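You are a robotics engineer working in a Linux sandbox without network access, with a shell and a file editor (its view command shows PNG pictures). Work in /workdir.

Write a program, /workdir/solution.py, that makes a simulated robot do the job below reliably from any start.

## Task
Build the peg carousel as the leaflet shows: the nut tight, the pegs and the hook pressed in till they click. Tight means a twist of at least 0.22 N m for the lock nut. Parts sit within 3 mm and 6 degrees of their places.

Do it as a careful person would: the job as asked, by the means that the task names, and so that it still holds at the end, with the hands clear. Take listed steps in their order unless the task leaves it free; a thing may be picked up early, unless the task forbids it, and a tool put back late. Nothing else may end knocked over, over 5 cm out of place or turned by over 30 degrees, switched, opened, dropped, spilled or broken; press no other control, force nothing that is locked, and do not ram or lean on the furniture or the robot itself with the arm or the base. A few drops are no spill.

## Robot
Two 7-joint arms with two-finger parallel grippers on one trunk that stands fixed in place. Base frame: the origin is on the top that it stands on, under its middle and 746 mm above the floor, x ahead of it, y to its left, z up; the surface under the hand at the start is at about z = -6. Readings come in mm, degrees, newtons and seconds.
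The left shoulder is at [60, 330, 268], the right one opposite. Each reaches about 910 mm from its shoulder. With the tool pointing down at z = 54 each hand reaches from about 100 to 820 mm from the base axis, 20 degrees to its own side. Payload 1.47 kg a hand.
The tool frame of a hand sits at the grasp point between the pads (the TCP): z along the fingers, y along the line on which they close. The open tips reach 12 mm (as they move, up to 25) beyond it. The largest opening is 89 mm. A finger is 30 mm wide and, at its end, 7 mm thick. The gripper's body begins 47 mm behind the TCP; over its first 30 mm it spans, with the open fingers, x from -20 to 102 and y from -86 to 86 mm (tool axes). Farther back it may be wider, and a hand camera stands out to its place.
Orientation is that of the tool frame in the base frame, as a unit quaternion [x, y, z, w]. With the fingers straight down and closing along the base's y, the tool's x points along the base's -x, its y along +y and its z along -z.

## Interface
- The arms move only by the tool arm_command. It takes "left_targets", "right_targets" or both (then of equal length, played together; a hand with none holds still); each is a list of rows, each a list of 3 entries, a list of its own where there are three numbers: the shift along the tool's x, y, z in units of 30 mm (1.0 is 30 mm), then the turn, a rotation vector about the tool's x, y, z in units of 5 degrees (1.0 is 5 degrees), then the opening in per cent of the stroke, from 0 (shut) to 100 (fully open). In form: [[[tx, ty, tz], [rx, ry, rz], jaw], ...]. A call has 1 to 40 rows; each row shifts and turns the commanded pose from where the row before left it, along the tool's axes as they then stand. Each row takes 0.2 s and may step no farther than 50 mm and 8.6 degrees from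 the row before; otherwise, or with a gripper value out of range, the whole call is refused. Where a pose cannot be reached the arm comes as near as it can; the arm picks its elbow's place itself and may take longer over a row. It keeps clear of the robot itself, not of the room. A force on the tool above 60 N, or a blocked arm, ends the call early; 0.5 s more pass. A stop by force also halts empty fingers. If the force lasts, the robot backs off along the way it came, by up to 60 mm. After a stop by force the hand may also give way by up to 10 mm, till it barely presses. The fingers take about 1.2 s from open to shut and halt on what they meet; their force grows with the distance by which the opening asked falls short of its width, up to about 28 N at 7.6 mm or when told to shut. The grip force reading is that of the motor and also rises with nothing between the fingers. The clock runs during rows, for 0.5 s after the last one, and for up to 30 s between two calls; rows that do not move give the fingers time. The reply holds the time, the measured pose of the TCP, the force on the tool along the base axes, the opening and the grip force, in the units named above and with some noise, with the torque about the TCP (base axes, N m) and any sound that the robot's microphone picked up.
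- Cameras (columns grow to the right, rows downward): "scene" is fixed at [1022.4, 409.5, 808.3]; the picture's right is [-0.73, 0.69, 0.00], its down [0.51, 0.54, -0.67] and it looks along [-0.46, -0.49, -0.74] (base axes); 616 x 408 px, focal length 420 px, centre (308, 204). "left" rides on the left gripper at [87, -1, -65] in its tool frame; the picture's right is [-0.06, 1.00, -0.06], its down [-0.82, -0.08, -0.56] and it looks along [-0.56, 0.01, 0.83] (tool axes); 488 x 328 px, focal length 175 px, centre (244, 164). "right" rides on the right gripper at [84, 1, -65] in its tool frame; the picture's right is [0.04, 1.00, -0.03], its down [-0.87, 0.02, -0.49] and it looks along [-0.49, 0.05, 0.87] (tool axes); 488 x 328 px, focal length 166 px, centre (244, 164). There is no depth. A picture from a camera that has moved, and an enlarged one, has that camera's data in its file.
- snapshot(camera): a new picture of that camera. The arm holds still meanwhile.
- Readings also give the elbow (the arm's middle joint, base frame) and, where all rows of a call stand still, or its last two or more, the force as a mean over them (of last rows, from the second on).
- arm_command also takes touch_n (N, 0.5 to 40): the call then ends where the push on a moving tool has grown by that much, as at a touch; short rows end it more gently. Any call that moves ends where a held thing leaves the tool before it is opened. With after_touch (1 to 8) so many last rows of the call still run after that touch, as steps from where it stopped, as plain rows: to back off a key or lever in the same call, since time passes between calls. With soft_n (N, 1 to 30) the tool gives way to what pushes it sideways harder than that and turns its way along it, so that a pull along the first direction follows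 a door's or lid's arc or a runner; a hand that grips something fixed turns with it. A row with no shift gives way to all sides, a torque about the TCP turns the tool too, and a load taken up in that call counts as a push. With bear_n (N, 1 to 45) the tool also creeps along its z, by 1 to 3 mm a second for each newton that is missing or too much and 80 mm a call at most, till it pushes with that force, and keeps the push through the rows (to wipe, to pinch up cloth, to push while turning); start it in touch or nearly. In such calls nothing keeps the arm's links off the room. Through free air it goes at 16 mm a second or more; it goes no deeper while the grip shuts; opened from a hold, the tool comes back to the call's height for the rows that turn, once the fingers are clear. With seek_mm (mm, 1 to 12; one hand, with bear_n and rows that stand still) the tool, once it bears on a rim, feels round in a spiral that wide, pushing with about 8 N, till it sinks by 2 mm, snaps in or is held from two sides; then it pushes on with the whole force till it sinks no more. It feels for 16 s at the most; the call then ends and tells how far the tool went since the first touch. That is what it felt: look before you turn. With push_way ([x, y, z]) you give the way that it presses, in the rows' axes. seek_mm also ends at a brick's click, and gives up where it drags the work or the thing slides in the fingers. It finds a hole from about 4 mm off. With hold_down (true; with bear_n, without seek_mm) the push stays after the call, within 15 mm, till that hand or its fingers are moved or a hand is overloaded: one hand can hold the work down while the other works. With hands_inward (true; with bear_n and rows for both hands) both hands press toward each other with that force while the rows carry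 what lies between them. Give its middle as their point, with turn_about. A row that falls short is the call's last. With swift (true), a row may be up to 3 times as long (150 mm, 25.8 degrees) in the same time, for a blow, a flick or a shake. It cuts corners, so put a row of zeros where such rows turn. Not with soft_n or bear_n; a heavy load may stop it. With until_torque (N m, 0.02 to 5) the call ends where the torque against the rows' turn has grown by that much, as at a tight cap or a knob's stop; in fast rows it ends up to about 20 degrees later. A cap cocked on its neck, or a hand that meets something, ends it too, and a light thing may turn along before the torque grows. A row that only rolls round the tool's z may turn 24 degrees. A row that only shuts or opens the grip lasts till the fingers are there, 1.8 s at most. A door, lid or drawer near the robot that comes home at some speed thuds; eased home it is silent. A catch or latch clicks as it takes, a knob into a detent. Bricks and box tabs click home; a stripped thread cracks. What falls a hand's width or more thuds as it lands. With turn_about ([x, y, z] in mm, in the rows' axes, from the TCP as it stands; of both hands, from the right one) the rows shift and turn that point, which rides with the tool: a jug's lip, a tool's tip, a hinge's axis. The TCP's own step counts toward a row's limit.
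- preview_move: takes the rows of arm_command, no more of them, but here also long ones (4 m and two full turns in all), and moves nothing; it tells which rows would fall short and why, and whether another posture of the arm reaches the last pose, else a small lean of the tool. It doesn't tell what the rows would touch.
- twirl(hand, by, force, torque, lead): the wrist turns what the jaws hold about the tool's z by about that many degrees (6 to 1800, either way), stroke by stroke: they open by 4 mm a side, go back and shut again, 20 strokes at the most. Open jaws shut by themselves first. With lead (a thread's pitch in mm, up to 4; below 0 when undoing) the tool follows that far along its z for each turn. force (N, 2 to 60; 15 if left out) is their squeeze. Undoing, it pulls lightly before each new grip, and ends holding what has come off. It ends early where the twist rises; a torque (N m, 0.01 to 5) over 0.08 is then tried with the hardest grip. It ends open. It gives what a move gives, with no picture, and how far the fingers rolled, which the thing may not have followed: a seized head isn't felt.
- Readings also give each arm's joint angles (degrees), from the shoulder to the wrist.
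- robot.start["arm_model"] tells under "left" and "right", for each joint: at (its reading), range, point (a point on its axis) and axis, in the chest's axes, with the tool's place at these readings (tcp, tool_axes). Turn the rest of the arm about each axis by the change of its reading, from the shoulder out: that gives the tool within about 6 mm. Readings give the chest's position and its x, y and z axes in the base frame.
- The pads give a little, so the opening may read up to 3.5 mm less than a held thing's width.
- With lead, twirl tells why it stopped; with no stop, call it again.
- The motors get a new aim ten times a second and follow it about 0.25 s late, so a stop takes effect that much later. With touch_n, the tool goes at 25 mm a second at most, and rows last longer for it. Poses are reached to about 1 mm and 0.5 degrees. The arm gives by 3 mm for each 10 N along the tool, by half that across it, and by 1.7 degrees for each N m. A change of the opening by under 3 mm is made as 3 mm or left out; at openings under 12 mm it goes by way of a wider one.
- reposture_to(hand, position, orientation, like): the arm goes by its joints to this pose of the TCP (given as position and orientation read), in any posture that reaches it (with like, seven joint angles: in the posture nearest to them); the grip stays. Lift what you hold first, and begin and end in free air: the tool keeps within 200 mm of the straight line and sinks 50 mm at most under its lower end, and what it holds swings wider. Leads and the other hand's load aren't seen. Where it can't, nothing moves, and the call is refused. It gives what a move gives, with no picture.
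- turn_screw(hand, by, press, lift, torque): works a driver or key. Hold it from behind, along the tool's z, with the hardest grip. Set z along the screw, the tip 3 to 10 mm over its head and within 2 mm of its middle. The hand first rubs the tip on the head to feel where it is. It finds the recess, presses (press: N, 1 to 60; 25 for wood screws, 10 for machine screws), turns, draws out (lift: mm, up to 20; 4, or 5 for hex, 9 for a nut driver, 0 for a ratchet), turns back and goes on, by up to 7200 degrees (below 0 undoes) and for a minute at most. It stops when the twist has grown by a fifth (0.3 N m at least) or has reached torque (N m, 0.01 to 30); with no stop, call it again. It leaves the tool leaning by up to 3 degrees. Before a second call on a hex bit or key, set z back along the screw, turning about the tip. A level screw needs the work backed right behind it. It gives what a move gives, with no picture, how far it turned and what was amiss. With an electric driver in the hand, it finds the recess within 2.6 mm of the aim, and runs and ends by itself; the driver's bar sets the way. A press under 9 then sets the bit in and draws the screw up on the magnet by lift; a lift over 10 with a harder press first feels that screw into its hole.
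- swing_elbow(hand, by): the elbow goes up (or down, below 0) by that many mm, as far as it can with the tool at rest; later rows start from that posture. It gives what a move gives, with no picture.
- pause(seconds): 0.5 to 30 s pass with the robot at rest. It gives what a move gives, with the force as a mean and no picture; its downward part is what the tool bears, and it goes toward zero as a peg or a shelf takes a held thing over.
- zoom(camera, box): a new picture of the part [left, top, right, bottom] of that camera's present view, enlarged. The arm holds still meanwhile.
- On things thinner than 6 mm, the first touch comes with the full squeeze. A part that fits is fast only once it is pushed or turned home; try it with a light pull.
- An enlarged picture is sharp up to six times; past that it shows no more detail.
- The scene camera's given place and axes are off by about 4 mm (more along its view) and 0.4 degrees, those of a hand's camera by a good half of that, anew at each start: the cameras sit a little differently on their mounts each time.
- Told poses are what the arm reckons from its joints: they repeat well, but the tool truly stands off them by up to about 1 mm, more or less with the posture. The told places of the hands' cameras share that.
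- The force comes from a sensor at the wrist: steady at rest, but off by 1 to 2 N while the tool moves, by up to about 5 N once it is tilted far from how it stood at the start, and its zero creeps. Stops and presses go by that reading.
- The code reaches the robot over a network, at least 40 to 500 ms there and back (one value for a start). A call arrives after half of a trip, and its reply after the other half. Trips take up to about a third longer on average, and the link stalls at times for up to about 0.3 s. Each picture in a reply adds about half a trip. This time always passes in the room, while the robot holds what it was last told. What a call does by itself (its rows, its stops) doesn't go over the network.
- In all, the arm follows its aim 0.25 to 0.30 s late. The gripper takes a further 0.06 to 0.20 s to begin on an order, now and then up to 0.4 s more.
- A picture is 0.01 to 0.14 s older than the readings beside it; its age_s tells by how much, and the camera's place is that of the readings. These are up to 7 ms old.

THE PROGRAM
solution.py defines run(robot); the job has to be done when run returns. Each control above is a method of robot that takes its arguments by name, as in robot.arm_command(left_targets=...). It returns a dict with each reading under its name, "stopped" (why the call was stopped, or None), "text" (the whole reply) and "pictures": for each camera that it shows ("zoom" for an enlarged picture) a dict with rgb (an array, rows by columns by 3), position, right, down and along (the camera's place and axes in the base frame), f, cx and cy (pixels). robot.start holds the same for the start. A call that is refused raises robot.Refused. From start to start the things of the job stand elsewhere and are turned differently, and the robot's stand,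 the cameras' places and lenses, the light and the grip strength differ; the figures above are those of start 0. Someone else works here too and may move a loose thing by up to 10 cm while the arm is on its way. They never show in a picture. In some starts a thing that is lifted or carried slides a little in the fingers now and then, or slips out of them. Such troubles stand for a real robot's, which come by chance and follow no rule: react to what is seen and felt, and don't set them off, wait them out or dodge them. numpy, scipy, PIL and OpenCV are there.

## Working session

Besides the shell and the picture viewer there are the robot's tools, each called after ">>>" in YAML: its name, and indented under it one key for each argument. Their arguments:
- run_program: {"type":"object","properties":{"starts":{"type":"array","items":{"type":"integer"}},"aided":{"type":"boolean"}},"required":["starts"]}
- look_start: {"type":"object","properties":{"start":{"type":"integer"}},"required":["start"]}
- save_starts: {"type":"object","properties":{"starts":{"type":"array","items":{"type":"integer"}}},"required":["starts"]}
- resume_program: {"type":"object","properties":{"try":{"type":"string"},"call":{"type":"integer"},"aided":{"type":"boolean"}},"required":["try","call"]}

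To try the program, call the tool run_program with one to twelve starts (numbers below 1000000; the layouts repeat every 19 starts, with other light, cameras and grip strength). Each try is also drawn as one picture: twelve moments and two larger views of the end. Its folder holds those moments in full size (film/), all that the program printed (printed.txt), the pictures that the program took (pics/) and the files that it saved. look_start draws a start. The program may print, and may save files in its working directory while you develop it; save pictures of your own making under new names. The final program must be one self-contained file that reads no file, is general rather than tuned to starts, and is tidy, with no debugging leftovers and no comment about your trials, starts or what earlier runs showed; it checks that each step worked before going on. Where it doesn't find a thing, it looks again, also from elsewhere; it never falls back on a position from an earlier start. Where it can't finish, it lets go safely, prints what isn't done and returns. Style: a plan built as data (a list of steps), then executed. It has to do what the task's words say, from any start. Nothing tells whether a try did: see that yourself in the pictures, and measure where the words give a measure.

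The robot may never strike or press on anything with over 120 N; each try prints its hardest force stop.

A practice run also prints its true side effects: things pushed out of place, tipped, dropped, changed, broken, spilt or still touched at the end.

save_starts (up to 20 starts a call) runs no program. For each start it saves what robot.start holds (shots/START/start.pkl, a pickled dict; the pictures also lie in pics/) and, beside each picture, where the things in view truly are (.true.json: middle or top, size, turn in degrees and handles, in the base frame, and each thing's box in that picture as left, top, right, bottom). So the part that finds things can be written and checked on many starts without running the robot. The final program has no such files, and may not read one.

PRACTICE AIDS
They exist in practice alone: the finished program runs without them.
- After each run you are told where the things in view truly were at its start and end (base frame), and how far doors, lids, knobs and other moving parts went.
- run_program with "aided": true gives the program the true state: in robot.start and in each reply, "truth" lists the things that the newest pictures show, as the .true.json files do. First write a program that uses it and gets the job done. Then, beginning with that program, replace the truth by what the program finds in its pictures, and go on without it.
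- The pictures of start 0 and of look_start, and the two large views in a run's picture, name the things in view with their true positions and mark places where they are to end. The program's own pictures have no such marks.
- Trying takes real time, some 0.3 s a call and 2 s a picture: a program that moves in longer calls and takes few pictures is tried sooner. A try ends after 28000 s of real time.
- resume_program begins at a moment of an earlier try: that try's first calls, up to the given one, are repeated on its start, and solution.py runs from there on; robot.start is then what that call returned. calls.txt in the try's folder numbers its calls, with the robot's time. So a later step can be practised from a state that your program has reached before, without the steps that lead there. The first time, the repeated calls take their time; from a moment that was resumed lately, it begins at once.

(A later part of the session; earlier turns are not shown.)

>>> run_program:
  starts: [167,168,169,171,172,173,174,175,176,178]
  aided: false

```text
start 167: the program ran to its end; ended at 1723 s after 923 calls; force stops 0; side effects: none; picture: runs/040_start167/film.png
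truly, at the start (base frame, mm): carousel arm middle [676.0, -147.0, 21.0], turned -92.0 degrees; carousel arm middle [609.0, -140.0, 22.0], turned 118.0 degrees; carousel arm middle [647.0, -37.0, 9.0], turned 44.0 degrees; carousel arm middle [540.0, -177.0, 22.0], turned 105.0 degrees; carousel arm middle [485.0, -171.0, 21.0], turned 92.0 degrees; carousel arm middle [459.0, -236.0, 22.0], turned 107.0 degrees; hanging peg middle [344.0, 233.0, 47.0], turned -22.0 degrees; hanging peg middle [376.0, 291.0, 47.0], turned -52.0 degrees; hanging peg middle [363.0, 338.0, 47.0], turned -31.0 degrees; hanging peg middle [433.0, 257.0, 47.0], turned 111.0 degrees; hanging peg middle [477.0, 269.0, 47.0], turned 106.0 degrees; hanging peg middle [550.0, 295.0, 16.0], turned -28.0 degrees; hanging peg middle [319.0, 326.0, 47.0], turned -114.0 degrees; hanging peg middle [332.0, 279.0, 47.0], turned -120.0 degrees; hanging peg middle [388.0, 245.0, 47.0], turned 85.0 degrees; hanging peg middle [529.0, 252.0, 15.0], turned 161.0 degrees
truly, at the end (base frame, mm): carousel arm middle [552.0, 115.0, 64.0], turned 41.0 degrees; carousel arm middle [512.0, -4.0, 64.0], turned -79.0 degrees; carousel arm middle [429.0, 90.0, 64.0], turned 161.0 degrees; carousel arm middle [483.0, 138.0, 64.0], turned 101.0 degrees; carousel arm middle [567.0, 44.0, 64.0], turned -19.0 degrees; carousel arm middle [443.0, 19.0, 64.0], turned -139.0 degrees; hanging peg middle [550.0, 113.0, 55.0], turned -27.0 degrees; hanging peg middle [431.0, 89.0, 55.0], turned -101.0 degrees; hanging peg middle [484.0, 136.0, 55.0], turned -94.0 degrees; hanging peg middle [564.0, 44.0, 55.0], turned 75.0 degrees; hanging peg middle [445.0, 21.0, 55.0], turned 71.0 degrees; hanging peg middle [511.0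, -2.0, 55.0], turned -114.0 degrees; hanging peg middle [475.0, 181.0, 55.0], turned -117.0 degrees; hanging peg middle [585.0, 143.0, 55.0], turned 178.0 degrees; hanging peg middle [410.0, -9.0, 55.0], turned 21.0 degrees; hanging peg middle [520.0, -47.0, 55.0], turned 100.0 degrees
The carousel is built.

start 168: the program ran to its end; ended at 1664 s after 1038 calls; force stops 0; side effects: none; picture: runs/040_start168/film.png
truly, at the start (base frame, mm): carousel arm middle [550.0, -342.0, 22.0], turned 85.0 degrees; carousel arm middle [508.0, -338.0, 22.0], turned 85.0 degrees; carousel arm middle [466.0, -334.0, 22.0], turned 85.0 degrees; carousel arm middle [508.0, -441.0, 8.0], turned 18.0 degrees; carousel arm middle [400.0, -221.0, 12.0], turned -32.0 degrees; carousel arm middle [340.0, -322.0, 22.0], turned 85.0 degrees; hanging peg middle [388.0, 170.0, 46.0], turned -78.0 degrees; hanging peg middle [484.0, 209.0, 46.0], turned 121.0 degrees; hanging peg middle [429.0, 118.0, 46.0], turned 87.0 degrees; hanging peg middle [480.0, 161.0, 46.0], turned 169.0 degrees; hanging peg middle [600.0, 110.0, 15.0], turned -118.0 degrees; hanging peg middle [623.0, 174.0, 15.0], turned 98.0 degrees; hanging peg middle [392.0, 218.0, 46.0], turned -179.0 degrees; hanging peg middle [525.0, 63.0, 15.0], turned -9.0 degrees; hanging peg middle [438.0, 213.0, 46.0], turned 156.0 degrees; hanging peg middle [434.0, 165.0, 46.0], turned 168.0 degrees
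truly, at the end (base frame, mm): carousel arm middle [537.0, -60.0, 64.0], turned 22.0 degrees; carousel arm middle [403.0, -115.0, 64.0], turned -158.0 degrees; carousel arm middle [527.0, -132.0, 64.0], turned -38.0 degrees; carousel arm middle [480.0, -15.0, 64.0], turned 82.0 degrees; carousel arm middle [460.0, -159.0, 64.0], turned -98.0 degrees; carousel arm middle [412.0, -43.0, 64.0], turned 143.0 degrees; hanging peg middle [414.0, -44.0, 54.0], turned -81.0 degrees; hanging peg middle [479.0, -18.0, 54.0], turned 73.0 degrees; hanging peg middle [405.0, -114.0, 54.0], turned 69.0 degrees; hanging peg middle [535.0, -61.0, 54.0], turned -177.0 degrees; hanging peg middle [460.0, -156.0, 54.0], turned -5.0 degrees; hanging peg middle [525.0, -130.0, 54.0], turned 140.0 degrees; hanging peg middle [486.0, 28.0, 54.0], turned -166.0 degrees; hanging peg middle [454.0, -202.0, 54.0], turned -26.0 degrees; hanging peg middle [378.0, -16.0, 54.0], turned 139.0 degrees; hanging peg middle [577.0, -43.0, 54.0], turned 135.0 degrees
The carousel is built.

start 169: the program ran to its end; ended at 2011 s after 1156 calls; force stops 0; side effects: none; picture: runs/040_start169/film.png
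truly, at the start (base frame, mm): carousel arm middle [610.0, -273.0, 21.0], turned 88.0 degrees; carousel arm middle [568.0, -272.0, 21.0], turned 88.0 degrees; carousel arm middle [494.0, -203.0, 16.0], turned 98.0 degrees; carousel arm middle [634.0, -164.0, 6.0], turned 29.0 degrees; carousel arm middle [438.0, -257.0, 20.0], turned 138.0 degrees; carousel arm middle [391.0, -320.0, 21.0], turned 77.0 degrees; hanging peg middle [466.0, 179.0, 45.0], turned 58.0 degrees; hanging peg middle [565.0, 222.0, 14.0], turned -73.0 degrees; hanging peg middle [516.0, 273.0, 45.0], turned 19.0 degrees; hanging peg middle [514.0, 225.0, 45.0], turned -4.0 degrees; hanging peg middle [424.0, 277.0, 45.0], turned 10.0 degrees; hanging peg middle [600.0, 174.0, 14.0], turned -120.0 degrees; hanging peg middle [562.0, 271.0, 45.0], turned -133.0 degrees; hanging peg middle [420.0, 181.0, 45.0], turned -84.0 degrees; hanging peg middle [396.0, 147.0, 14.0], turned -75.0 degrees; hanging peg middle [422.0, 229.0, 45.0], turned -1.0 degrees
truly, at the end (base frame, mm): carousel arm middle [518.0, 50.0, 63.0], turned 89.0 degrees; carousel arm middle [454.0, 15.0, 63.0], turned 149.0 degrees; carousel arm middle [453.0, -58.0, 63.0], turned -151.0 degrees; carousel arm middle [515.0, -96.0, 63.0], turned -91.0 degrees; carousel arm middle [579.0, -61.0, 63.0], turned -31.0 degrees; carousel arm middle [580.0, 12.0, 63.0], turned 29.0 degrees; hanging peg middle [576.0, -60.0, 53.0], turned 58.0 degrees; hanging peg middle [518.0, 47.0, 53.0], turned 4.0 degrees; hanging peg middle [578.0, 11.0, 53.0], turned -41.0 degrees; hanging peg middle [455.0, -57.0, 53.0], turned -34.0 degrees; hanging peg middle [457.0, 14.0, 53.0], turned 10.0 degrees; hanging peg middle [515.0, -93.0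, 53.0], turned -8.0 degrees; hanging peg middle [519.0, 93.0, 53.0], turned -146.0 degrees; hanging peg middle [618.0, 33.0, 53.0], turned -128.0 degrees; hanging peg middle [616.0, -83.0, 53.0], turned 37.0 degrees; hanging peg middle [417.0, 38.0, 53.0], turned -1.0 degrees
free what lies under the rack: a yellow peg lay in the way of the yellow peg
free what lies under the rack: the yellow peg had to be raked out first
free what lies under the rack: the yellow peg had to be raked out first
set in yellow peg 6: a hook lay in the way of the yellow peg
The carousel is built.

start 171: the program ran to its end; ended at 1522 s after 981 calls; force stops 0; side effects: none; picture: runs/040_start171/film.png
truly, at the start (base frame, mm): carousel arm middle [629.0, -293.0, 20.0], turned 86.0 degrees; carousel arm middle [657.0, -101.0, 11.0], turned 84.0 degrees; carousel arm middle [572.0, -192.0, 19.0], turned -118.0 degrees; carousel arm middle [503.0, -284.0, 20.0], turned 86.0 degrees; carousel arm middle [376.0, -356.0, 0.0], turned 135.0 degrees; carousel arm middle [537.0, -393.0, 6.0], turned 1.0 degrees; hanging peg middle [705.0, 224.0, 8.0], turned 49.0 degrees; hanging peg middle [548.0, 208.0, 45.0], turned 79.0 degrees; hanging peg middle [635.0, 236.0, 14.0], turned -80.0 degrees; hanging peg middle [552.0, 256.0, 45.0], turned 139.0 degrees; hanging peg middle [598.0, 253.0, 45.0], turned 70.0 degrees; hanging peg middle [503.0, 212.0, 45.0], turned 83.0 degrees; hanging peg middle [506.0, 260.0, 45.0], turned -81.0 degrees; hanging peg middle [453.0, 167.0, 45.0], turned 89.0 degrees; hanging peg middle [594.0, 205.0, 45.0], turned 45.0 degrees; hanging peg middle [545.0, 161.0, 45.0], turned -171.0 degrees
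truly, at the end (base frame, mm): carousel arm middle [486.0, 5.0, 62.0], turned 143.0 degrees; carousel arm middle [534.0, -112.0, 62.0], turned -98.0 degrees; carousel arm middle [476.0, -67.0, 62.0], turned -158.0 degrees; carousel arm middle [611.0, -12.0, 62.0], turned 22.0 degrees; carousel arm middle [601.0, -84.0, 62.0], turned -38.0 degrees; carousel arm middle [554.0, 32.0, 62.0], turned 82.0 degrees; hanging peg middle [534.0, -109.0, 53.0], turned -73.0 degrees; hanging peg middle [478.0, -66.0, 53.0], turned 43.0 degrees; hanging peg middle [599.0, -83.0, 53.0], turned -150.0 degrees; hanging peg middle [488.0, 3.0, 53.0], turned 90.0 degrees; hanging peg middle [553.0, 30.0, 53.0], turned 66.0 degrees; hanging peg middle [609.0, -13.0, 53.0], turned 67.0 degrees; hanging peg middle [452.0, 31.0, 53.0], turned -113.0 degrees; hanging peg middle [436.0, -83.0, 53.0], turned 70.0 degrees; hanging peg middle [651.0, 4.0, 53.0], turned -19.0 degrees; hanging peg middle [528.0, -155.0, 53.0], turned -174.0 degrees
set in yellow peg 1: the yellow peg has to be taken anew
The carousel is built.

start 172: the program ran to its end; ended at 1649 s after 982 calls; force stops 0; side effects: none; picture: runs/040_start172/film.png
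truly, at the start (base frame, mm): carousel arm middle [586.0, -306.0, 19.0], turned 86.0 degrees; carousel arm middle [686.0, -115.0, 1.0], turned 109.0 degrees; carousel arm middle [544.0, -245.0, 17.0], turned 81.0 degrees; carousel arm middle [503.0, -238.0, 17.0], turned 81.0 degrees; carousel arm middle [555.0, -136.0, 7.0], turned 16.0 degrees; carousel arm middle [420.0, -225.0, 17.0], turned 81.0 degrees; hanging peg middle [628.0, 193.0, 41.0], turned 174.0 degrees; hanging peg middle [553.0, 303.0, 41.0], turned 66.0 degrees; hanging peg middle [492.0, 216.0, 41.0], turned -50.0 degrees; hanging peg middle [669.0, 217.0, 10.0], turned 2.0 degrees; hanging peg middle [794.0, 276.0, -2.0], turned -13.0 degrees; hanging peg middle [499.0, 168.0, 10.0], turned 177.0 degrees; hanging peg middle [467.0, 315.0, 5.0], turned -176.0 degrees; hanging peg middle [538.0, 208.0, 41.0], turned 22.0 degrees; hanging peg middle [695.0, 273.0, 10.0], turned 83.0 degrees; hanging peg middle [598.0, 296.0, 41.0], turned -159.0 degrees
truly, at the end (base frame, mm): carousel arm middle [496.0, -24.0, 59.0], turned -158.0 degrees; carousel arm middle [619.0, -45.0, 59.0], turned -39.0 degrees; carousel arm middle [632.0, 26.0, 59.0], turned 20.0 degrees; carousel arm middle [507.0, 48.0, 59.0], turned 142.0 degrees; carousel arm middle [552.0, -70.0, 59.0], turned -98.0 degrees; carousel arm middle [576.0, 73.0, 59.0], turned 81.0 degrees; hanging peg middle [498.0, -23.0, 50.0], turned 175.0 degrees; hanging peg middle [509.0, 46.0, 50.0], turned 38.0 degrees; hanging peg middle [630.0, 25.0, 50.0], turned -109.0 degrees; hanging peg middle [575.0, 71.0, 50.0], turned -178.0 degrees; hanging peg middle [552.0, -67.0, 50.0], turned -13.0 degrees; hanging peg middle [617.0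, -43.0, 50.0], turned 169.0 degrees; hanging peg middle [653.0, -73.0, 51.0], turned -119.0 degrees; hanging peg middle [456.0, -41.0, 51.0], turned -36.0 degrees; hanging peg middle [546.0, -113.0, 51.0], turned 115.0 degrees; hanging peg middle [473.0, 74.0, 51.0], turned 142.0 degrees
set in yellow peg 2: the yellow peg has to be taken anew
set in yellow peg 2: reposture_to was refused: it found no way there; nothing moved
set in yellow peg 2: the yellow peg slipped out of the fingers
set in yellow peg 2: the yellow peg had to be raked out first
set in yellow peg 6: the left arm was stopped: stopped (left hand): the held thing left the tool; the commanded pose is now the measured one
set in yellow peg 6: the red peg slipped out of the fingers
set in red peg 6: the fingers cannot get at the red peg
set in red peg 6: the fingers cannot get at the red peg
set in red peg 6: the fingers cannot get at the red peg
set in red peg 6: the fingers cannot get at the red peg
set in red peg 6: the fingers cannot get at the red peg
set in red peg 6: the fingers cannot get at the red peg
set in red peg 6: the fingers cannot get at the red peg
set in red peg 6: the fingers cannot get at the red peg
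set in red peg 6: the fingers cannot get at the red peg
set in red peg 6: the fingers cannot get at the red peg
set in red peg 6: the fingers cannot get at the red peg
set in red peg 6: the fingers cannot get at the red peg
set in red peg 6: the fingers cannot get at the red peg
set in red peg 6: the fingers cannot get at the red peg
set in red peg 6: the fingers cannot get at the red peg
set in red peg 6: the fingers cannot get at the red peg
set in red peg 6: the fingers cannot get at the red peg
set in red peg 6: the fingers cannot get at the red peg
set in red peg 6: the fingers cannot get at the red peg
set in red peg 6: the fingers cannot get at the red peg
Not done: set in red peg 6, press in red peg 1, press in red peg 2, press in red peg 3, press in red peg 4, press in red peg 5, press in red peg 6, set the hook on, press the hook in, straighten arm 1, straighten arm 2, straighten arm 3, straighten arm 4, straighten arm 5, straighten arm 6, take the hands away

start 173: the program ran to its end; ended at 1628 s after 1027 calls; force stops 0; side effects: none; picture: runs/040_start173/film.png
truly, at the start (base frame, mm): carousel arm middle [563.0, -134.0, 25.0], turned -98.0 degrees; carousel arm middle [516.0, -100.0, 25.0], turned 77.0 degrees; carousel arm middle [475.0, -91.0, 25.0], turned 77.0 degrees; carousel arm middle [457.0, 9.0, 16.0], turned -19.0 degrees; carousel arm middle [393.0, -72.0, 25.0], turned 77.0 degrees; carousel arm middle [352.0, -63.0, 25.0], turned 77.0 degrees; hanging peg middle [552.0, 398.0, 50.0], turned 172.0 degrees; hanging peg middle [518.0, 455.0, 50.0], turned -153.0 degrees; hanging peg middle [452.0, 372.0, 50.0], turned 109.0 degrees; hanging peg middle [542.0, 351.0, 50.0], turned -13.0 degrees; hanging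 peg middle [608.0, 435.0, 50.0], turned 1.0 degrees; hanging peg middle [645.0, 338.0, 19.0], turned -134.0 degrees; hanging peg middle [449.0, 492.0, 18.0], turned 77.0 degrees; hanging peg middle [587.0, 341.0, 50.0], turned -106.0 degrees; hanging peg middle [635.0, 406.0, 19.0], turned -151.0 degrees; hanging peg middle [592.0, 309.0, 19.0], turned 164.0 degrees
truly, at the end (base frame, mm): carousel arm middle [560.0, 101.0, 67.0], turned -47.0 degrees; carousel arm middle [581.0, 170.0, 67.0], turned 13.0 degrees; carousel arm middle [440.0, 137.0, 67.0], turned -166.0 degrees; carousel arm middle [489.0, 84.0, 67.0], turned -107.0 degrees; carousel arm middle [461.0, 207.0, 67.0], turned 134.0 degrees; carousel arm middle [532.0, 223.0, 67.0], turned 73.0 degrees; hanging peg middle [579.0, 170.0, 58.0], turned 123.0 degrees; hanging peg middle [531.0, 221.0, 58.0], turned 176.0 degrees; hanging peg middle [442.0, 137.0, 58.0], turned 72.0 degrees; hanging peg middle [558.0, 103.0, 58.0], turned -63.0 degrees; hanging peg middle [463.0, 205.0, 58.0], turned -32.0 degrees; hanging peg middle [490.0, 87.0, 58.0], turned -163.0 degrees; hanging peg middle [477.0, 43.0, 58.0], turned 150.0 degrees; hanging peg middle [398.0, 126.0, 58.0], turned -171.0 degrees; hanging peg middle [544.0, 265.0, 58.0], turned 47.0 degrees; hanging peg middle [590.0, 69.0, 58.0], turned -43.0 degrees
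set in red peg 1: the red peg has to be taken anew
set in red peg 6: a hook lay in the way of the red peg
set in red peg 6: the red peg has to be taken anew
set in red peg 6: the red peg slipped out of the fingers
set in red peg 6: the red peg has to be taken anew
The carousel is built.

start 174: the program ran to its end; ended at 1972 s after 1048 calls; force stops 0; side effects: none; picture: runs/040_start174/film.png
truly, at the start (base frame, mm): carousel arm middle [637.0, -276.0, 20.0], turned 98.0 degrees; carousel arm middle [563.0, -225.0, 19.0], turned -98.0 degrees; carousel arm middle [460.0, -207.0, 10.0], turned 175.0 degrees; carousel arm middle [512.0, -293.0, 20.0], turned 98.0 degrees; carousel arm middle [470.0, -299.0, 20.0], turned 98.0 degrees; carousel arm middle [453.0, -393.0, 5.0], turned -164.0 degrees; hanging peg middle [506.0, 156.0, 44.0], turned -70.0 degrees; hanging peg middle [613.0, 173.0, 8.0], turned 12.0 degrees; hanging peg middle [369.0, 137.0, 44.0], turned -157.0 degrees; hanging peg middle [460.0, 150.0, 44.0], turned 146.0 degrees; hanging peg middle [521.0, 261.0, 13.0], turned -89.0 degrees; hanging peg middle [554.0, 171.0, 13.0], turned -132.0 degrees; hanging peg middle [527.0, 210.0, 13.0], turned 178.0 degrees; hanging peg middle [362.0, 185.0, 44.0], turned 167.0 degrees; hanging peg middle [455.0, 102.0, 13.0], turned -2.0 degrees; hanging peg middle [447.0, 245.0, 44.0], turned -32.0 degrees
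truly, at the end (base frame, mm): carousel arm middle [496.0, 26.0, 62.0], turned 94.0 degrees; carousel arm middle [440.0, -88.0, 62.0], turned -146.0 degrees; carousel arm middle [506.0, -119.0, 62.0], turned -86.0 degrees; carousel arm middle [561.0, -7.0, 62.0], turned 34.0 degrees; carousel arm middle [436.0, -15.0, 62.0], turned 154.0 degrees; carousel arm middle [566.0, -79.0, 62.0], turned -27.0 degrees; hanging peg middle [438.0, -16.0, 53.0], turned -90.0 degrees; hanging peg middle [506.0, -116.0, 53.0], turned -11.0 degrees; hanging peg middle [496.0, 23.0, 53.0], turned 157.0 degrees; hanging peg middle [559.0, -8.0, 53.0], turned 100.0 degrees; hanging peg middle [443.0, -86.0, 53.0], turned -131.0 degrees; hanging peg middle [564.0, -78.0, 53.0], turned -20.0 degrees; hanging peg middle [493.0, 69.0, 53.0], turned 123.0 degrees; hanging peg middle [597.0, 17.0, 53.0], turned -152.0 degrees; hanging peg middle [509.0, -162.0, 53.0], turned -167.0 degrees; hanging peg middle [397.0, 4.0, 53.0], turned -53.0 degrees
set in red peg 1: the red peg has to be taken anew
set in red peg 6: a hook lay in the way of the red peg
The carousel is built.

start 175: the program ran to its end; ended at 1764 s after 1130 calls; force stops 0; side effects: none; picture: runs/040_start175/film.png
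truly, at the start (base frame, mm): carousel arm middle [645.0, -308.0, 17.0], turned -99.0 degrees; carousel arm middle [583.0, -292.0, 18.0], turned 96.0 degrees; carousel arm middle [541.0, -297.0, 18.0], turned 96.0 degrees; carousel arm middle [623.0, -115.0, 8.0], turned 100.0 degrees; carousel arm middle [459.0, -205.0, 8.0], turned -174.0 degrees; carousel arm middle [416.0, -311.0, 18.0], turned 96.0 degrees; hanging peg middle [406.0, 185.0, 42.0], turned -147.0 degrees; hanging peg middle [590.0, 192.0, 11.0], turned -98.0 degrees; hanging peg middle [412.0, 138.0, 42.0], turned 155.0 degrees; hanging peg middle [503.0, 148.0, 42.0], turned 47.0 degrees; hanging peg middle [539.0, 194.0, 11.0], turned -154.0 degrees; hanging peg middle [498.0, 196.0, 42.0], turned 71.0 degrees; hanging peg middle [575.0, 153.0, 11.0], turned -81.0 degrees; hanging peg middle [404.0, 91.0, 11.0], turned -169.0 degrees; hanging peg middle [361.0, 180.0, 42.0], turned -110.0 degrees; hanging peg middle [447.0, 238.0, 42.0], turned -34.0 degrees
truly, at the end (base frame, mm): carousel arm middle [433.0, -94.0, 60.0], turned -147.0 degrees; carousel arm middle [430.0, -21.0, 60.0], turned 152.0 degrees; carousel arm middle [556.0, -16.0, 60.0], turned 33.0 degrees; carousel arm middle [559.0, -88.0, 60.0], turned -27.0 degrees; carousel arm middle [497.0, -127.0, 60.0], turned -87.0 degrees; carousel arm middle [491.0, 18.0, 60.0], turned 92.0 degrees; hanging peg middle [491.0, 15.0, 50.0], turned 179.0 degrees; hanging peg middle [556.0, -87.0, 50.0], turned 7.0 degrees; hanging peg middle [553.0, -17.0, 50.0], turned 155.0 degrees; hanging peg middle [435.0, -92.0, 50.0], turned 43.0 degrees; hanging peg middle [497.0, -125.0, 50.0], turned 26.0 degrees; hanging peg middle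 [432.0, -22.0, 50.0], turned 22.0 degrees; hanging peg middle [499.0, -171.0, 50.0], turned -10.0 degrees; hanging peg middle [597.0, -108.0, 50.0], turned 149.0 degrees; hanging peg middle [391.0, 0.0, 50.0], turned -175.0 degrees; hanging peg middle [490.0, 61.0, 50.0], turned -38.0 degrees
set in yellow peg 1: the yellow peg has to be taken anew
set in yellow peg 1: the yellow peg has to be taken anew
set in red peg 2: the red peg has to be taken anew
straighten arm 2: the arm is not yet straight
straighten arm 4: the arm is not yet straight
The carousel is built.

start 176: the program ran to its end; ended at 1807 s after 1085 calls; force stops 0; side effects: none; picture: runs/040_start176/film.png
truly, at the start (base frame, mm): carousel arm middle [640.0, -295.0, 19.0], turned 94.0 degrees; carousel arm middle [598.0, -298.0, 19.0], turned 94.0 degrees; carousel arm middle [511.0, -303.0, 9.0], turned 157.0 degrees; carousel arm middle [687.0, -383.0, -3.0], turned 19.0 degrees; carousel arm middle [617.0, -188.0, 9.0], turned -150.0 degrees; carousel arm middle [366.0, -345.0, 5.0], turned 75.0 degrees; hanging peg middle [400.0, 185.0, 43.0], turned 54.0 degrees; hanging peg middle [443.0, 236.0, 43.0], turned -131.0 degrees; hanging peg middle [569.0, 242.0, 12.0], turned 30.0 degrees; hanging peg middle [495.0, 143.0, 43.0], turned -111.0 degrees; hanging peg middle [397.0, 233.0, 43.0], turned 5.0 degrees; hanging peg middle [540.0, 146.0, 43.0], turned -19.0 degrees; hanging peg middle [534.0, 242.0, 43.0], turned -66.0 degrees; hanging peg middle [403.0, 137.0, 43.0], turned 174.0 degrees; hanging peg middle [537.0, 194.0, 43.0], turned 12.0 degrees; hanging peg middle [574.0, 181.0, 12.0], turned -168.0 degrees
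truly, at the end (base frame, mm): carousel arm middle [456.0, -21.0, 61.0], turned 151.0 degrees; carousel arm middle [582.0, -17.0, 61.0], turned 32.0 degrees; carousel arm middle [522.0, -128.0, 61.0], turned -89.0 degrees; carousel arm middle [459.0, -94.0, 61.0], turned -148.0 degrees; carousel arm middle [585.0, -90.0, 61.0], turned -28.0 degrees; carousel arm middle [518.0, 17.0, 61.0], turned 92.0 degrees; hanging peg middle [461.0, -93.0, 51.0], turned 39.0 degrees; hanging peg middle [580.0, -19.0, 51.0], turned -147.0 degrees; hanging peg middle [518.0, 15.0, 51.0], turned -5.0 degrees; hanging peg middle [522.0, -126.0, 51.0], turned -115.0 degrees; hanging peg middle [459.0, -22.0, 51.0], turned 2.0 degrees; hanging peg middle [582.0, -89.0, 51.0], turned -22.0 degrees; hanging peg middle [517.0, 61.0, 51.0], turned -98.0 degrees; hanging peg middle [422.0, -117.0, 51.0], turned 112.0 degrees; hanging peg middle [619.0, 6.0, 51.0], turned -34.0 degrees; hanging peg middle [623.0, -110.0, 51.0], turned 130.0 degrees
set the lock nut on: the fingers shut to 0 mm on the lock nut, not 36 mm
set the lock nut on: the lock nut is no longer where it was seen
set in yellow peg 6: a hook lay in the way of the yellow peg
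straighten arm 3: the arm is not yet straight
The carousel is built.

start 178: the program ran to its end; ended at 1588 s after 939 calls; force stops 0; side effects: none; picture: runs/040_start178/film.png
truly, at the start (base frame, mm): carousel arm middle [702.0, -79.0, 3.0], turned 134.0 degrees; carousel arm middle [700.0, -235.0, 4.0], turned 173.0 degrees; carousel arm middle [600.0, -139.0, 19.0], turned 99.0 degrees; carousel arm middle [558.0, -145.0, 19.0], turned 99.0 degrees; carousel arm middle [532.0, -28.0, 10.0], turned 30.0 degrees; carousel arm middle [451.0, -210.0, 4.0], turned -99.0 degrees; hanging peg middle [445.0, 337.0, 44.0], turned -6.0 degrees; hanging peg middle [407.0, 283.0, 44.0], turned -106.0 degrees; hanging peg middle [453.0, 290.0, 44.0], turned -69.0 degrees; hanging peg middle [498.0, 297.0, 44.0], turned -160.0 degrees; hanging peg middle [483.0, 392.0, 44.0], turned 66.0 degrees; hanging peg middle [536.0, 351.0, 44.0], turned 29.0 degrees; hanging peg middle [392.0, 377.0, 44.0], turned -6.0 degrees; hanging peg middle [438.0, 385.0, 44.0], turned -42.0 degrees; hanging peg middle [400.0, 330.0, 44.0], turned 108.0 degrees; hanging peg middle [529.0, 399.0, 44.0], turned 45.0 degrees
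truly, at the end (base frame, mm): carousel arm middle [482.0, 61.0, 61.0], turned -147.0 degrees; carousel arm middle [538.0, 174.0, 61.0], turned 93.0 degrees; carousel arm middle [477.0, 134.0, 61.0], turned 153.0 degrees; carousel arm middle [603.0, 141.0, 61.0], turned 33.0 degrees; carousel arm middle [608.0, 68.0, 61.0], turned -26.0 degrees; carousel arm middle [547.0, 28.0, 61.0], turned -87.0 degrees; hanging peg middle [480.0, 133.0, 52.0], turned -57.0 degrees; hanging peg middle [484.0, 63.0, 52.0], turned -157.0 degrees; hanging peg middle [605.0, 70.0, 52.0], turned -117.0 degrees; hanging peg middle [546.0, 31.0, 52.0], turned 180.0 degrees; hanging peg middle [538.0, 171.0, 52.0], turned 34.0 degrees; hanging peg middle [601.0, 139.0, 52.0], turned 8.0 degrees; hanging peg middle [439.0, 153.0, 52.0], turned -71.0 degrees; hanging peg middle [639.0, 165.0, 52.0], turned -107.0 degrees; hanging peg middle [646.0, 49.0, 52.0], turned 51.0 degrees; hanging peg middle [445.0, 38.0, 52.0], turned 9.0 degrees
set in red peg 1: the red peg has to be taken anew
set in red peg 6: a hook lay in the way of the red peg
set in red peg 6: the red peg has to be taken anew
The carousel is built.
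```

```bash
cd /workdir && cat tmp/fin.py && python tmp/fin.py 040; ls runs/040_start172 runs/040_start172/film
```

```text
import sys,glob,re,cv2,numpy as np
tiles=[]
for d in sorted(glob.glob('/workdir/runs/%s*'%sys.argv[1]),key=lambda d:int(d.split('start')[1])):
    fs=sorted(glob.glob(d+'/pics/*_zoom.png'),key=lambda f:int(re.findall(r'(\d+)_zoom',f)[0]))[-2:]
    for f in fs:
        im=cv2.imread(f); im=cv2.resize(im,(400,269)); cv2.putText(im,d.split('start')[1],(5,20),0,0.7,(0,255,0),2); tiles.append(im)
while len(tiles)%4: tiles.append(tiles[0]*0)
cv2.imwrite('/workdir/tmp/a.png',np.vstack([np.hstack(tiles[k:k+4]) for k in range(0,len(tiles),4)]))
runs/040_start172:
calls.txt
film
film.png
pics
printed.txt
solution.py

runs/040_start172/film:
00_0s.png
01_39s.png
02_116s.png
03_171s.png
04_273s.png
05_382s.png
06_591s.png
07_812s.png
08_1004s.png
09_1178s.png
10_1454s.png
11_1649s.png
```

View /workdir/runs/040_start172/film.png

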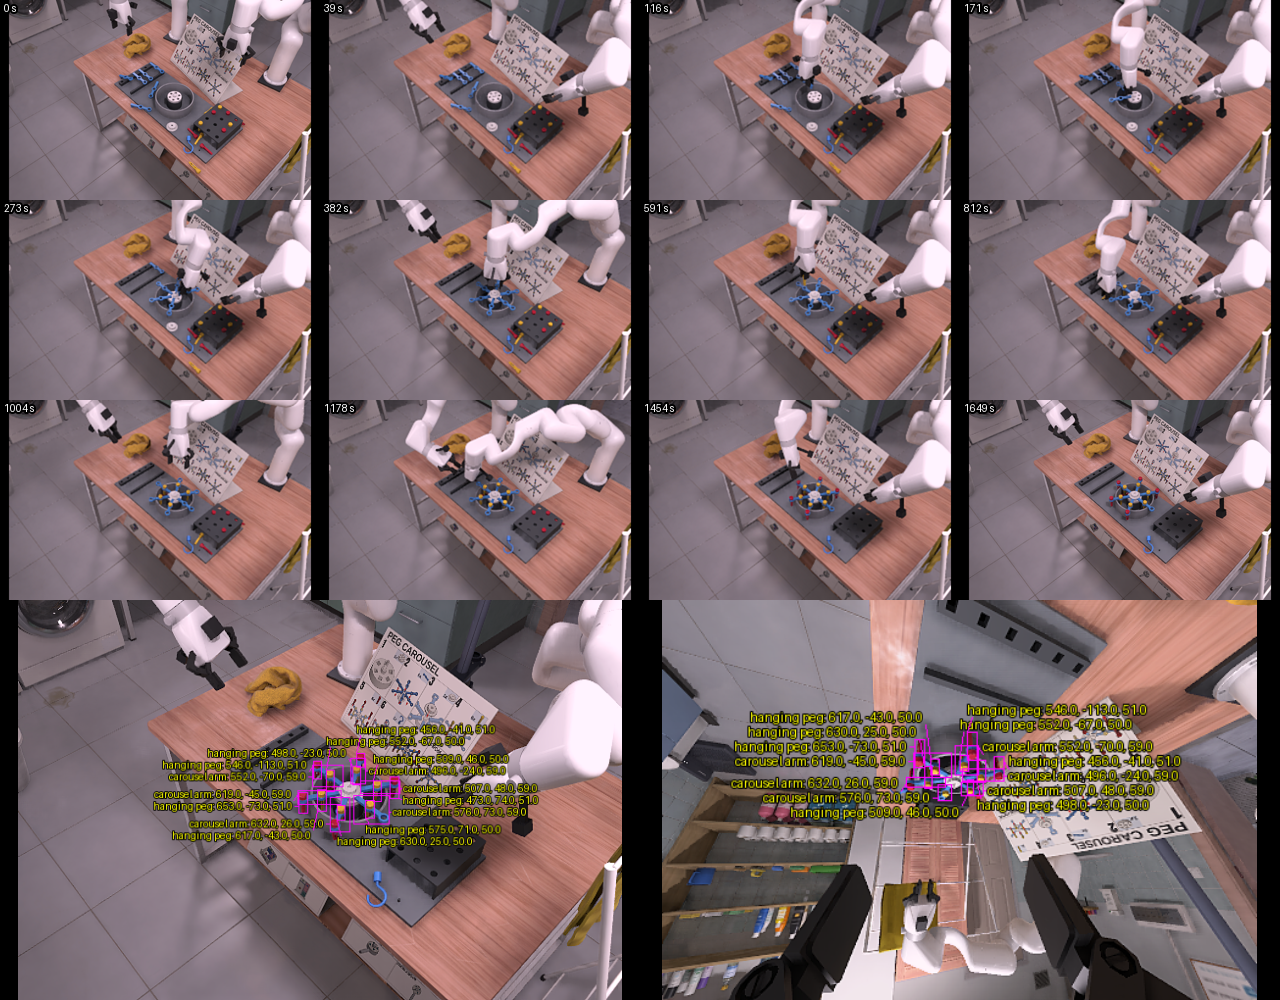

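View /workdir/tmp/a.png

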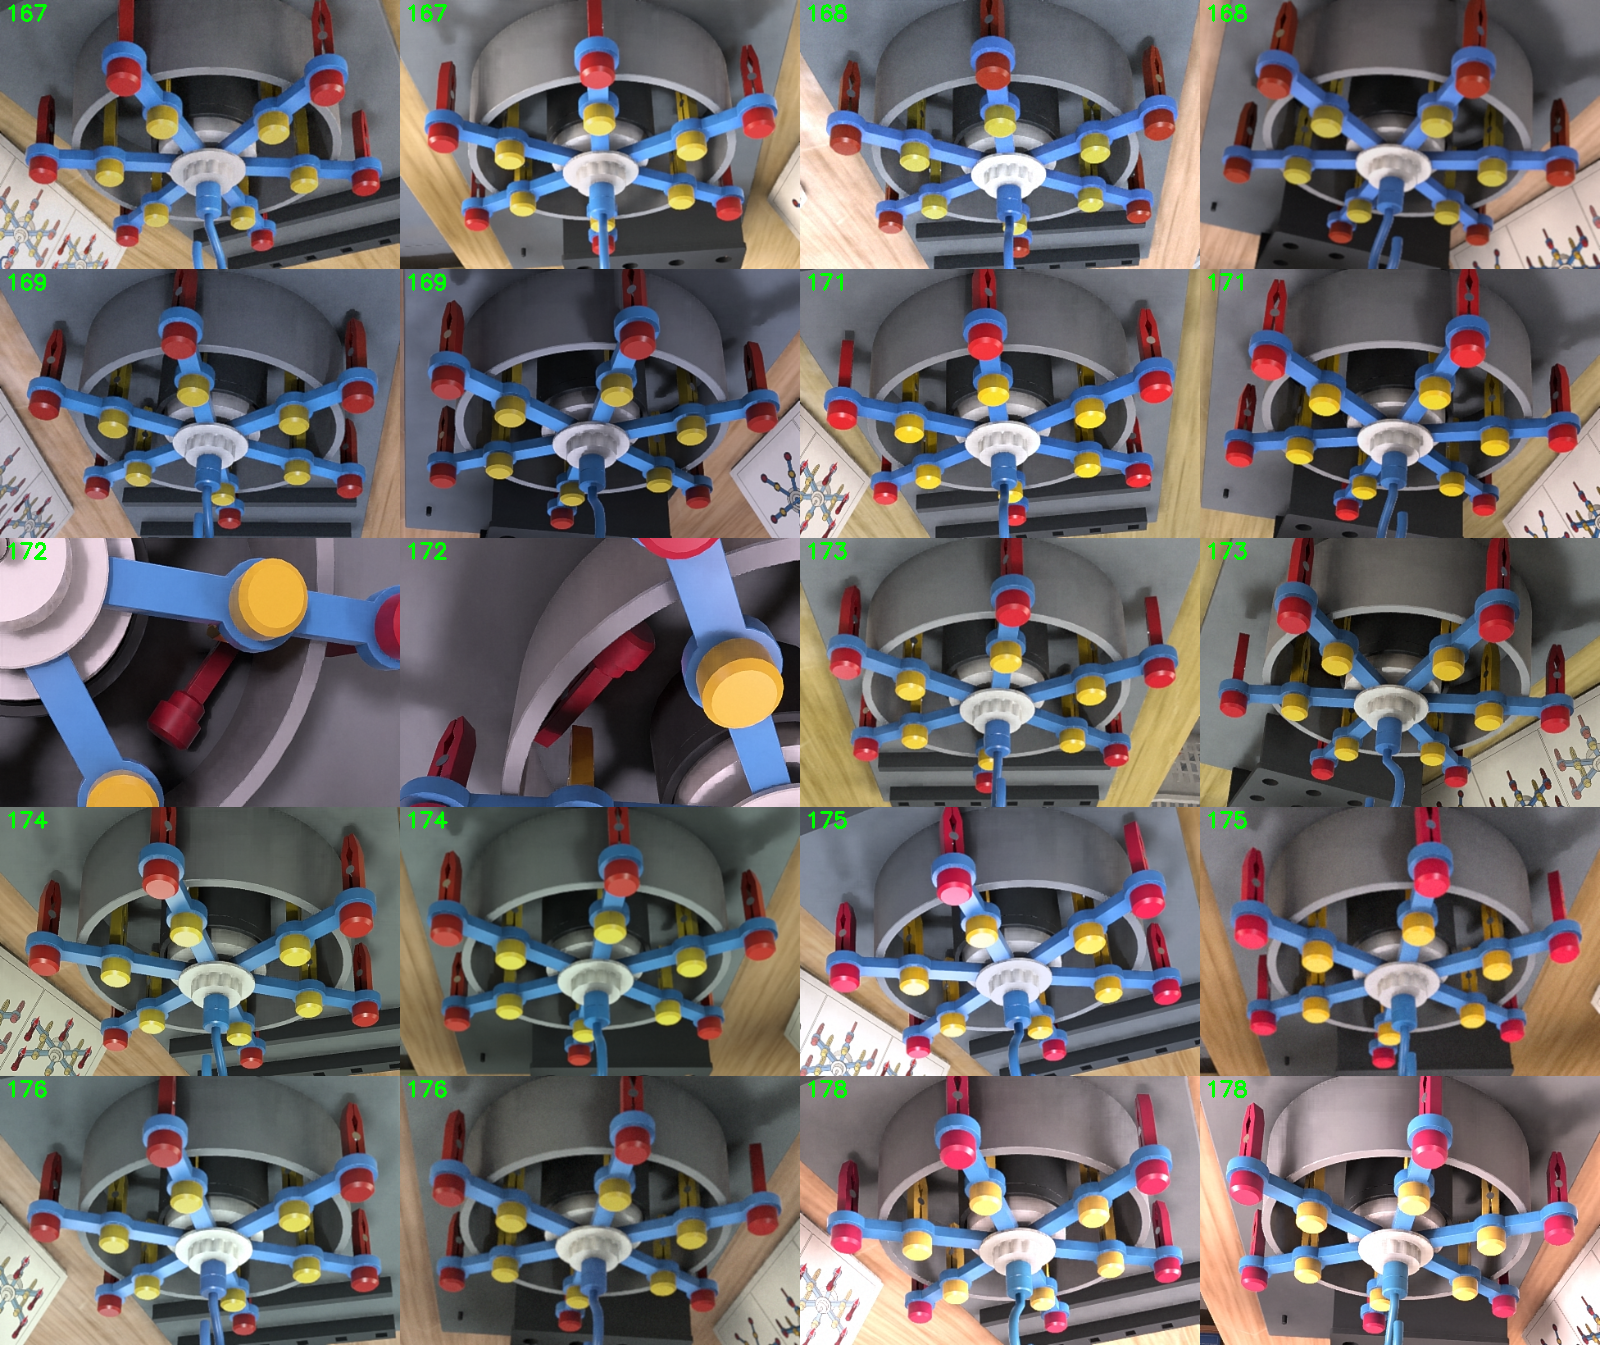

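```bash
cd /workdir && grep -n -i "left the tool\|refused\|thud\|blocked\|leant" runs/040_start172/calls.txt | cut -c1-260; head -c 900 runs/040_start172/calls.txt; cat dev/hits.sh; cat dev/f.py; ls runs/040_start172/pics | tail -12; ls runs/040_start172/pics | wc -l
```

```text
1 0.1 s zoom
2 5.4 s reposture_to
3 10.4 s reposture_to
4 12.1 s reposture_to
5 12.2 s zoom
6 13.9 s reposture_to
7 14.0 s zoom
8 17.2 s reposture_to
9 17.2 s zoom
10 20.3 s reposture_to
11 20.4 s zoom
12 24.8 s reposture_to
13 24.8 s zoom
14 26.6 s reposture_to
15 26.6 s zoom
16 28.5 s reposture_to
17 28.6 s zoom
18 31.7 s reposture_to
19 31.7 s zoom
20 34.9 s reposture_to
21 35.0 s zoom
22 39.4 s reposture_to
23 39.5 s zoom
24 40.5 s arm_command
25 42.7 s reposture_to
26 42.7 s zoom
27 42.8 s zoom
28 42.9 s zoom
29 43.0 s zoom
30 45.4 s reposture_to
31 45.4 s zoom
32 45.5 s zoom
33 45.6 s zoom
34 45.7 s zoom
35 48.6 s reposture_to
36 48.7 s zoom
37 48.8 s zoom
38 48.9 s zoom
39 49.0 s zoom
40 51.5 s reposture_to
41 51.5 s zoom
42 51.6 s zoom
43 51.7 s zoom
44 51.8 s zoom
45 55.2 s reposture_to
46 57.4 s reposture_to
47 57.5 s zoom
48 57.5 s zoom
49 57.6 s zoom
50 57.7 s zoom
51 60.1 s #!/bin/bash
for r in "$@"; do echo "== $r"; grep -E " (arm_co|repost) " runs/$r/log.txt | grep -B1 -E "blocked|passed its" | grep -v '^--' | sed "s/^ *[0-9]* *//; s/  */ /g; s/arm_co //; s/stopped.*hand): the//; s/; the comm.*//; s/Tz [-0-9.]* //" | cut -c1-150 | head -${N:-10}; done
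"""f.py RUN call0 call1 [minforce]: notes, and calls with a force"""
import sys,re
run,a,b=sys.argv[1],int(sys.argv[2]),int(sys.argv[3]); mf=float(sys.argv[4]) if len(sys.argv)>4 else 2.5
for l in open('/workdir/runs/%s/log.txt'%run):
    w=l.split()
    if len(w)<3 or not w[1].isdigit() or not a<=int(w[1])<=b: continue
    m=re.search(r' F \[([^\]]*)\]',l)
    if m and max(abs(float(x)) for x in m.group(1).split())<mf and 'stopped' not in l and 'heard' not in l: continue
    if w[2] in('refit','hub') and mf>0: continue
    l=' '.join(w[1:]).replace('arm_co ','')
    l=re.sub(r"\{'touch_n': (\d+)\}",r't\1',l); l=re.sub(r'stopped in row (\d+) \(\w+ hand\): the force on the tool changed.*?($|\{)',r'TOUCH\1 \2',l); l=re.sub(r"\{'stops so far[^}]*\}",'',l)
    if mf>=0: l=re.sub(r' J \[[^\]]*\]','',l)
    print(l[:170])
988_zoom.json
988_zoom.png
990_zoom.json
990_zoom.png
992_zoom.json
992_zoom.png
994_zoom.json
994_zoom.png
996_zoom.json
996_zoom.png
998_zoom.json
998_zoom.png
508
```

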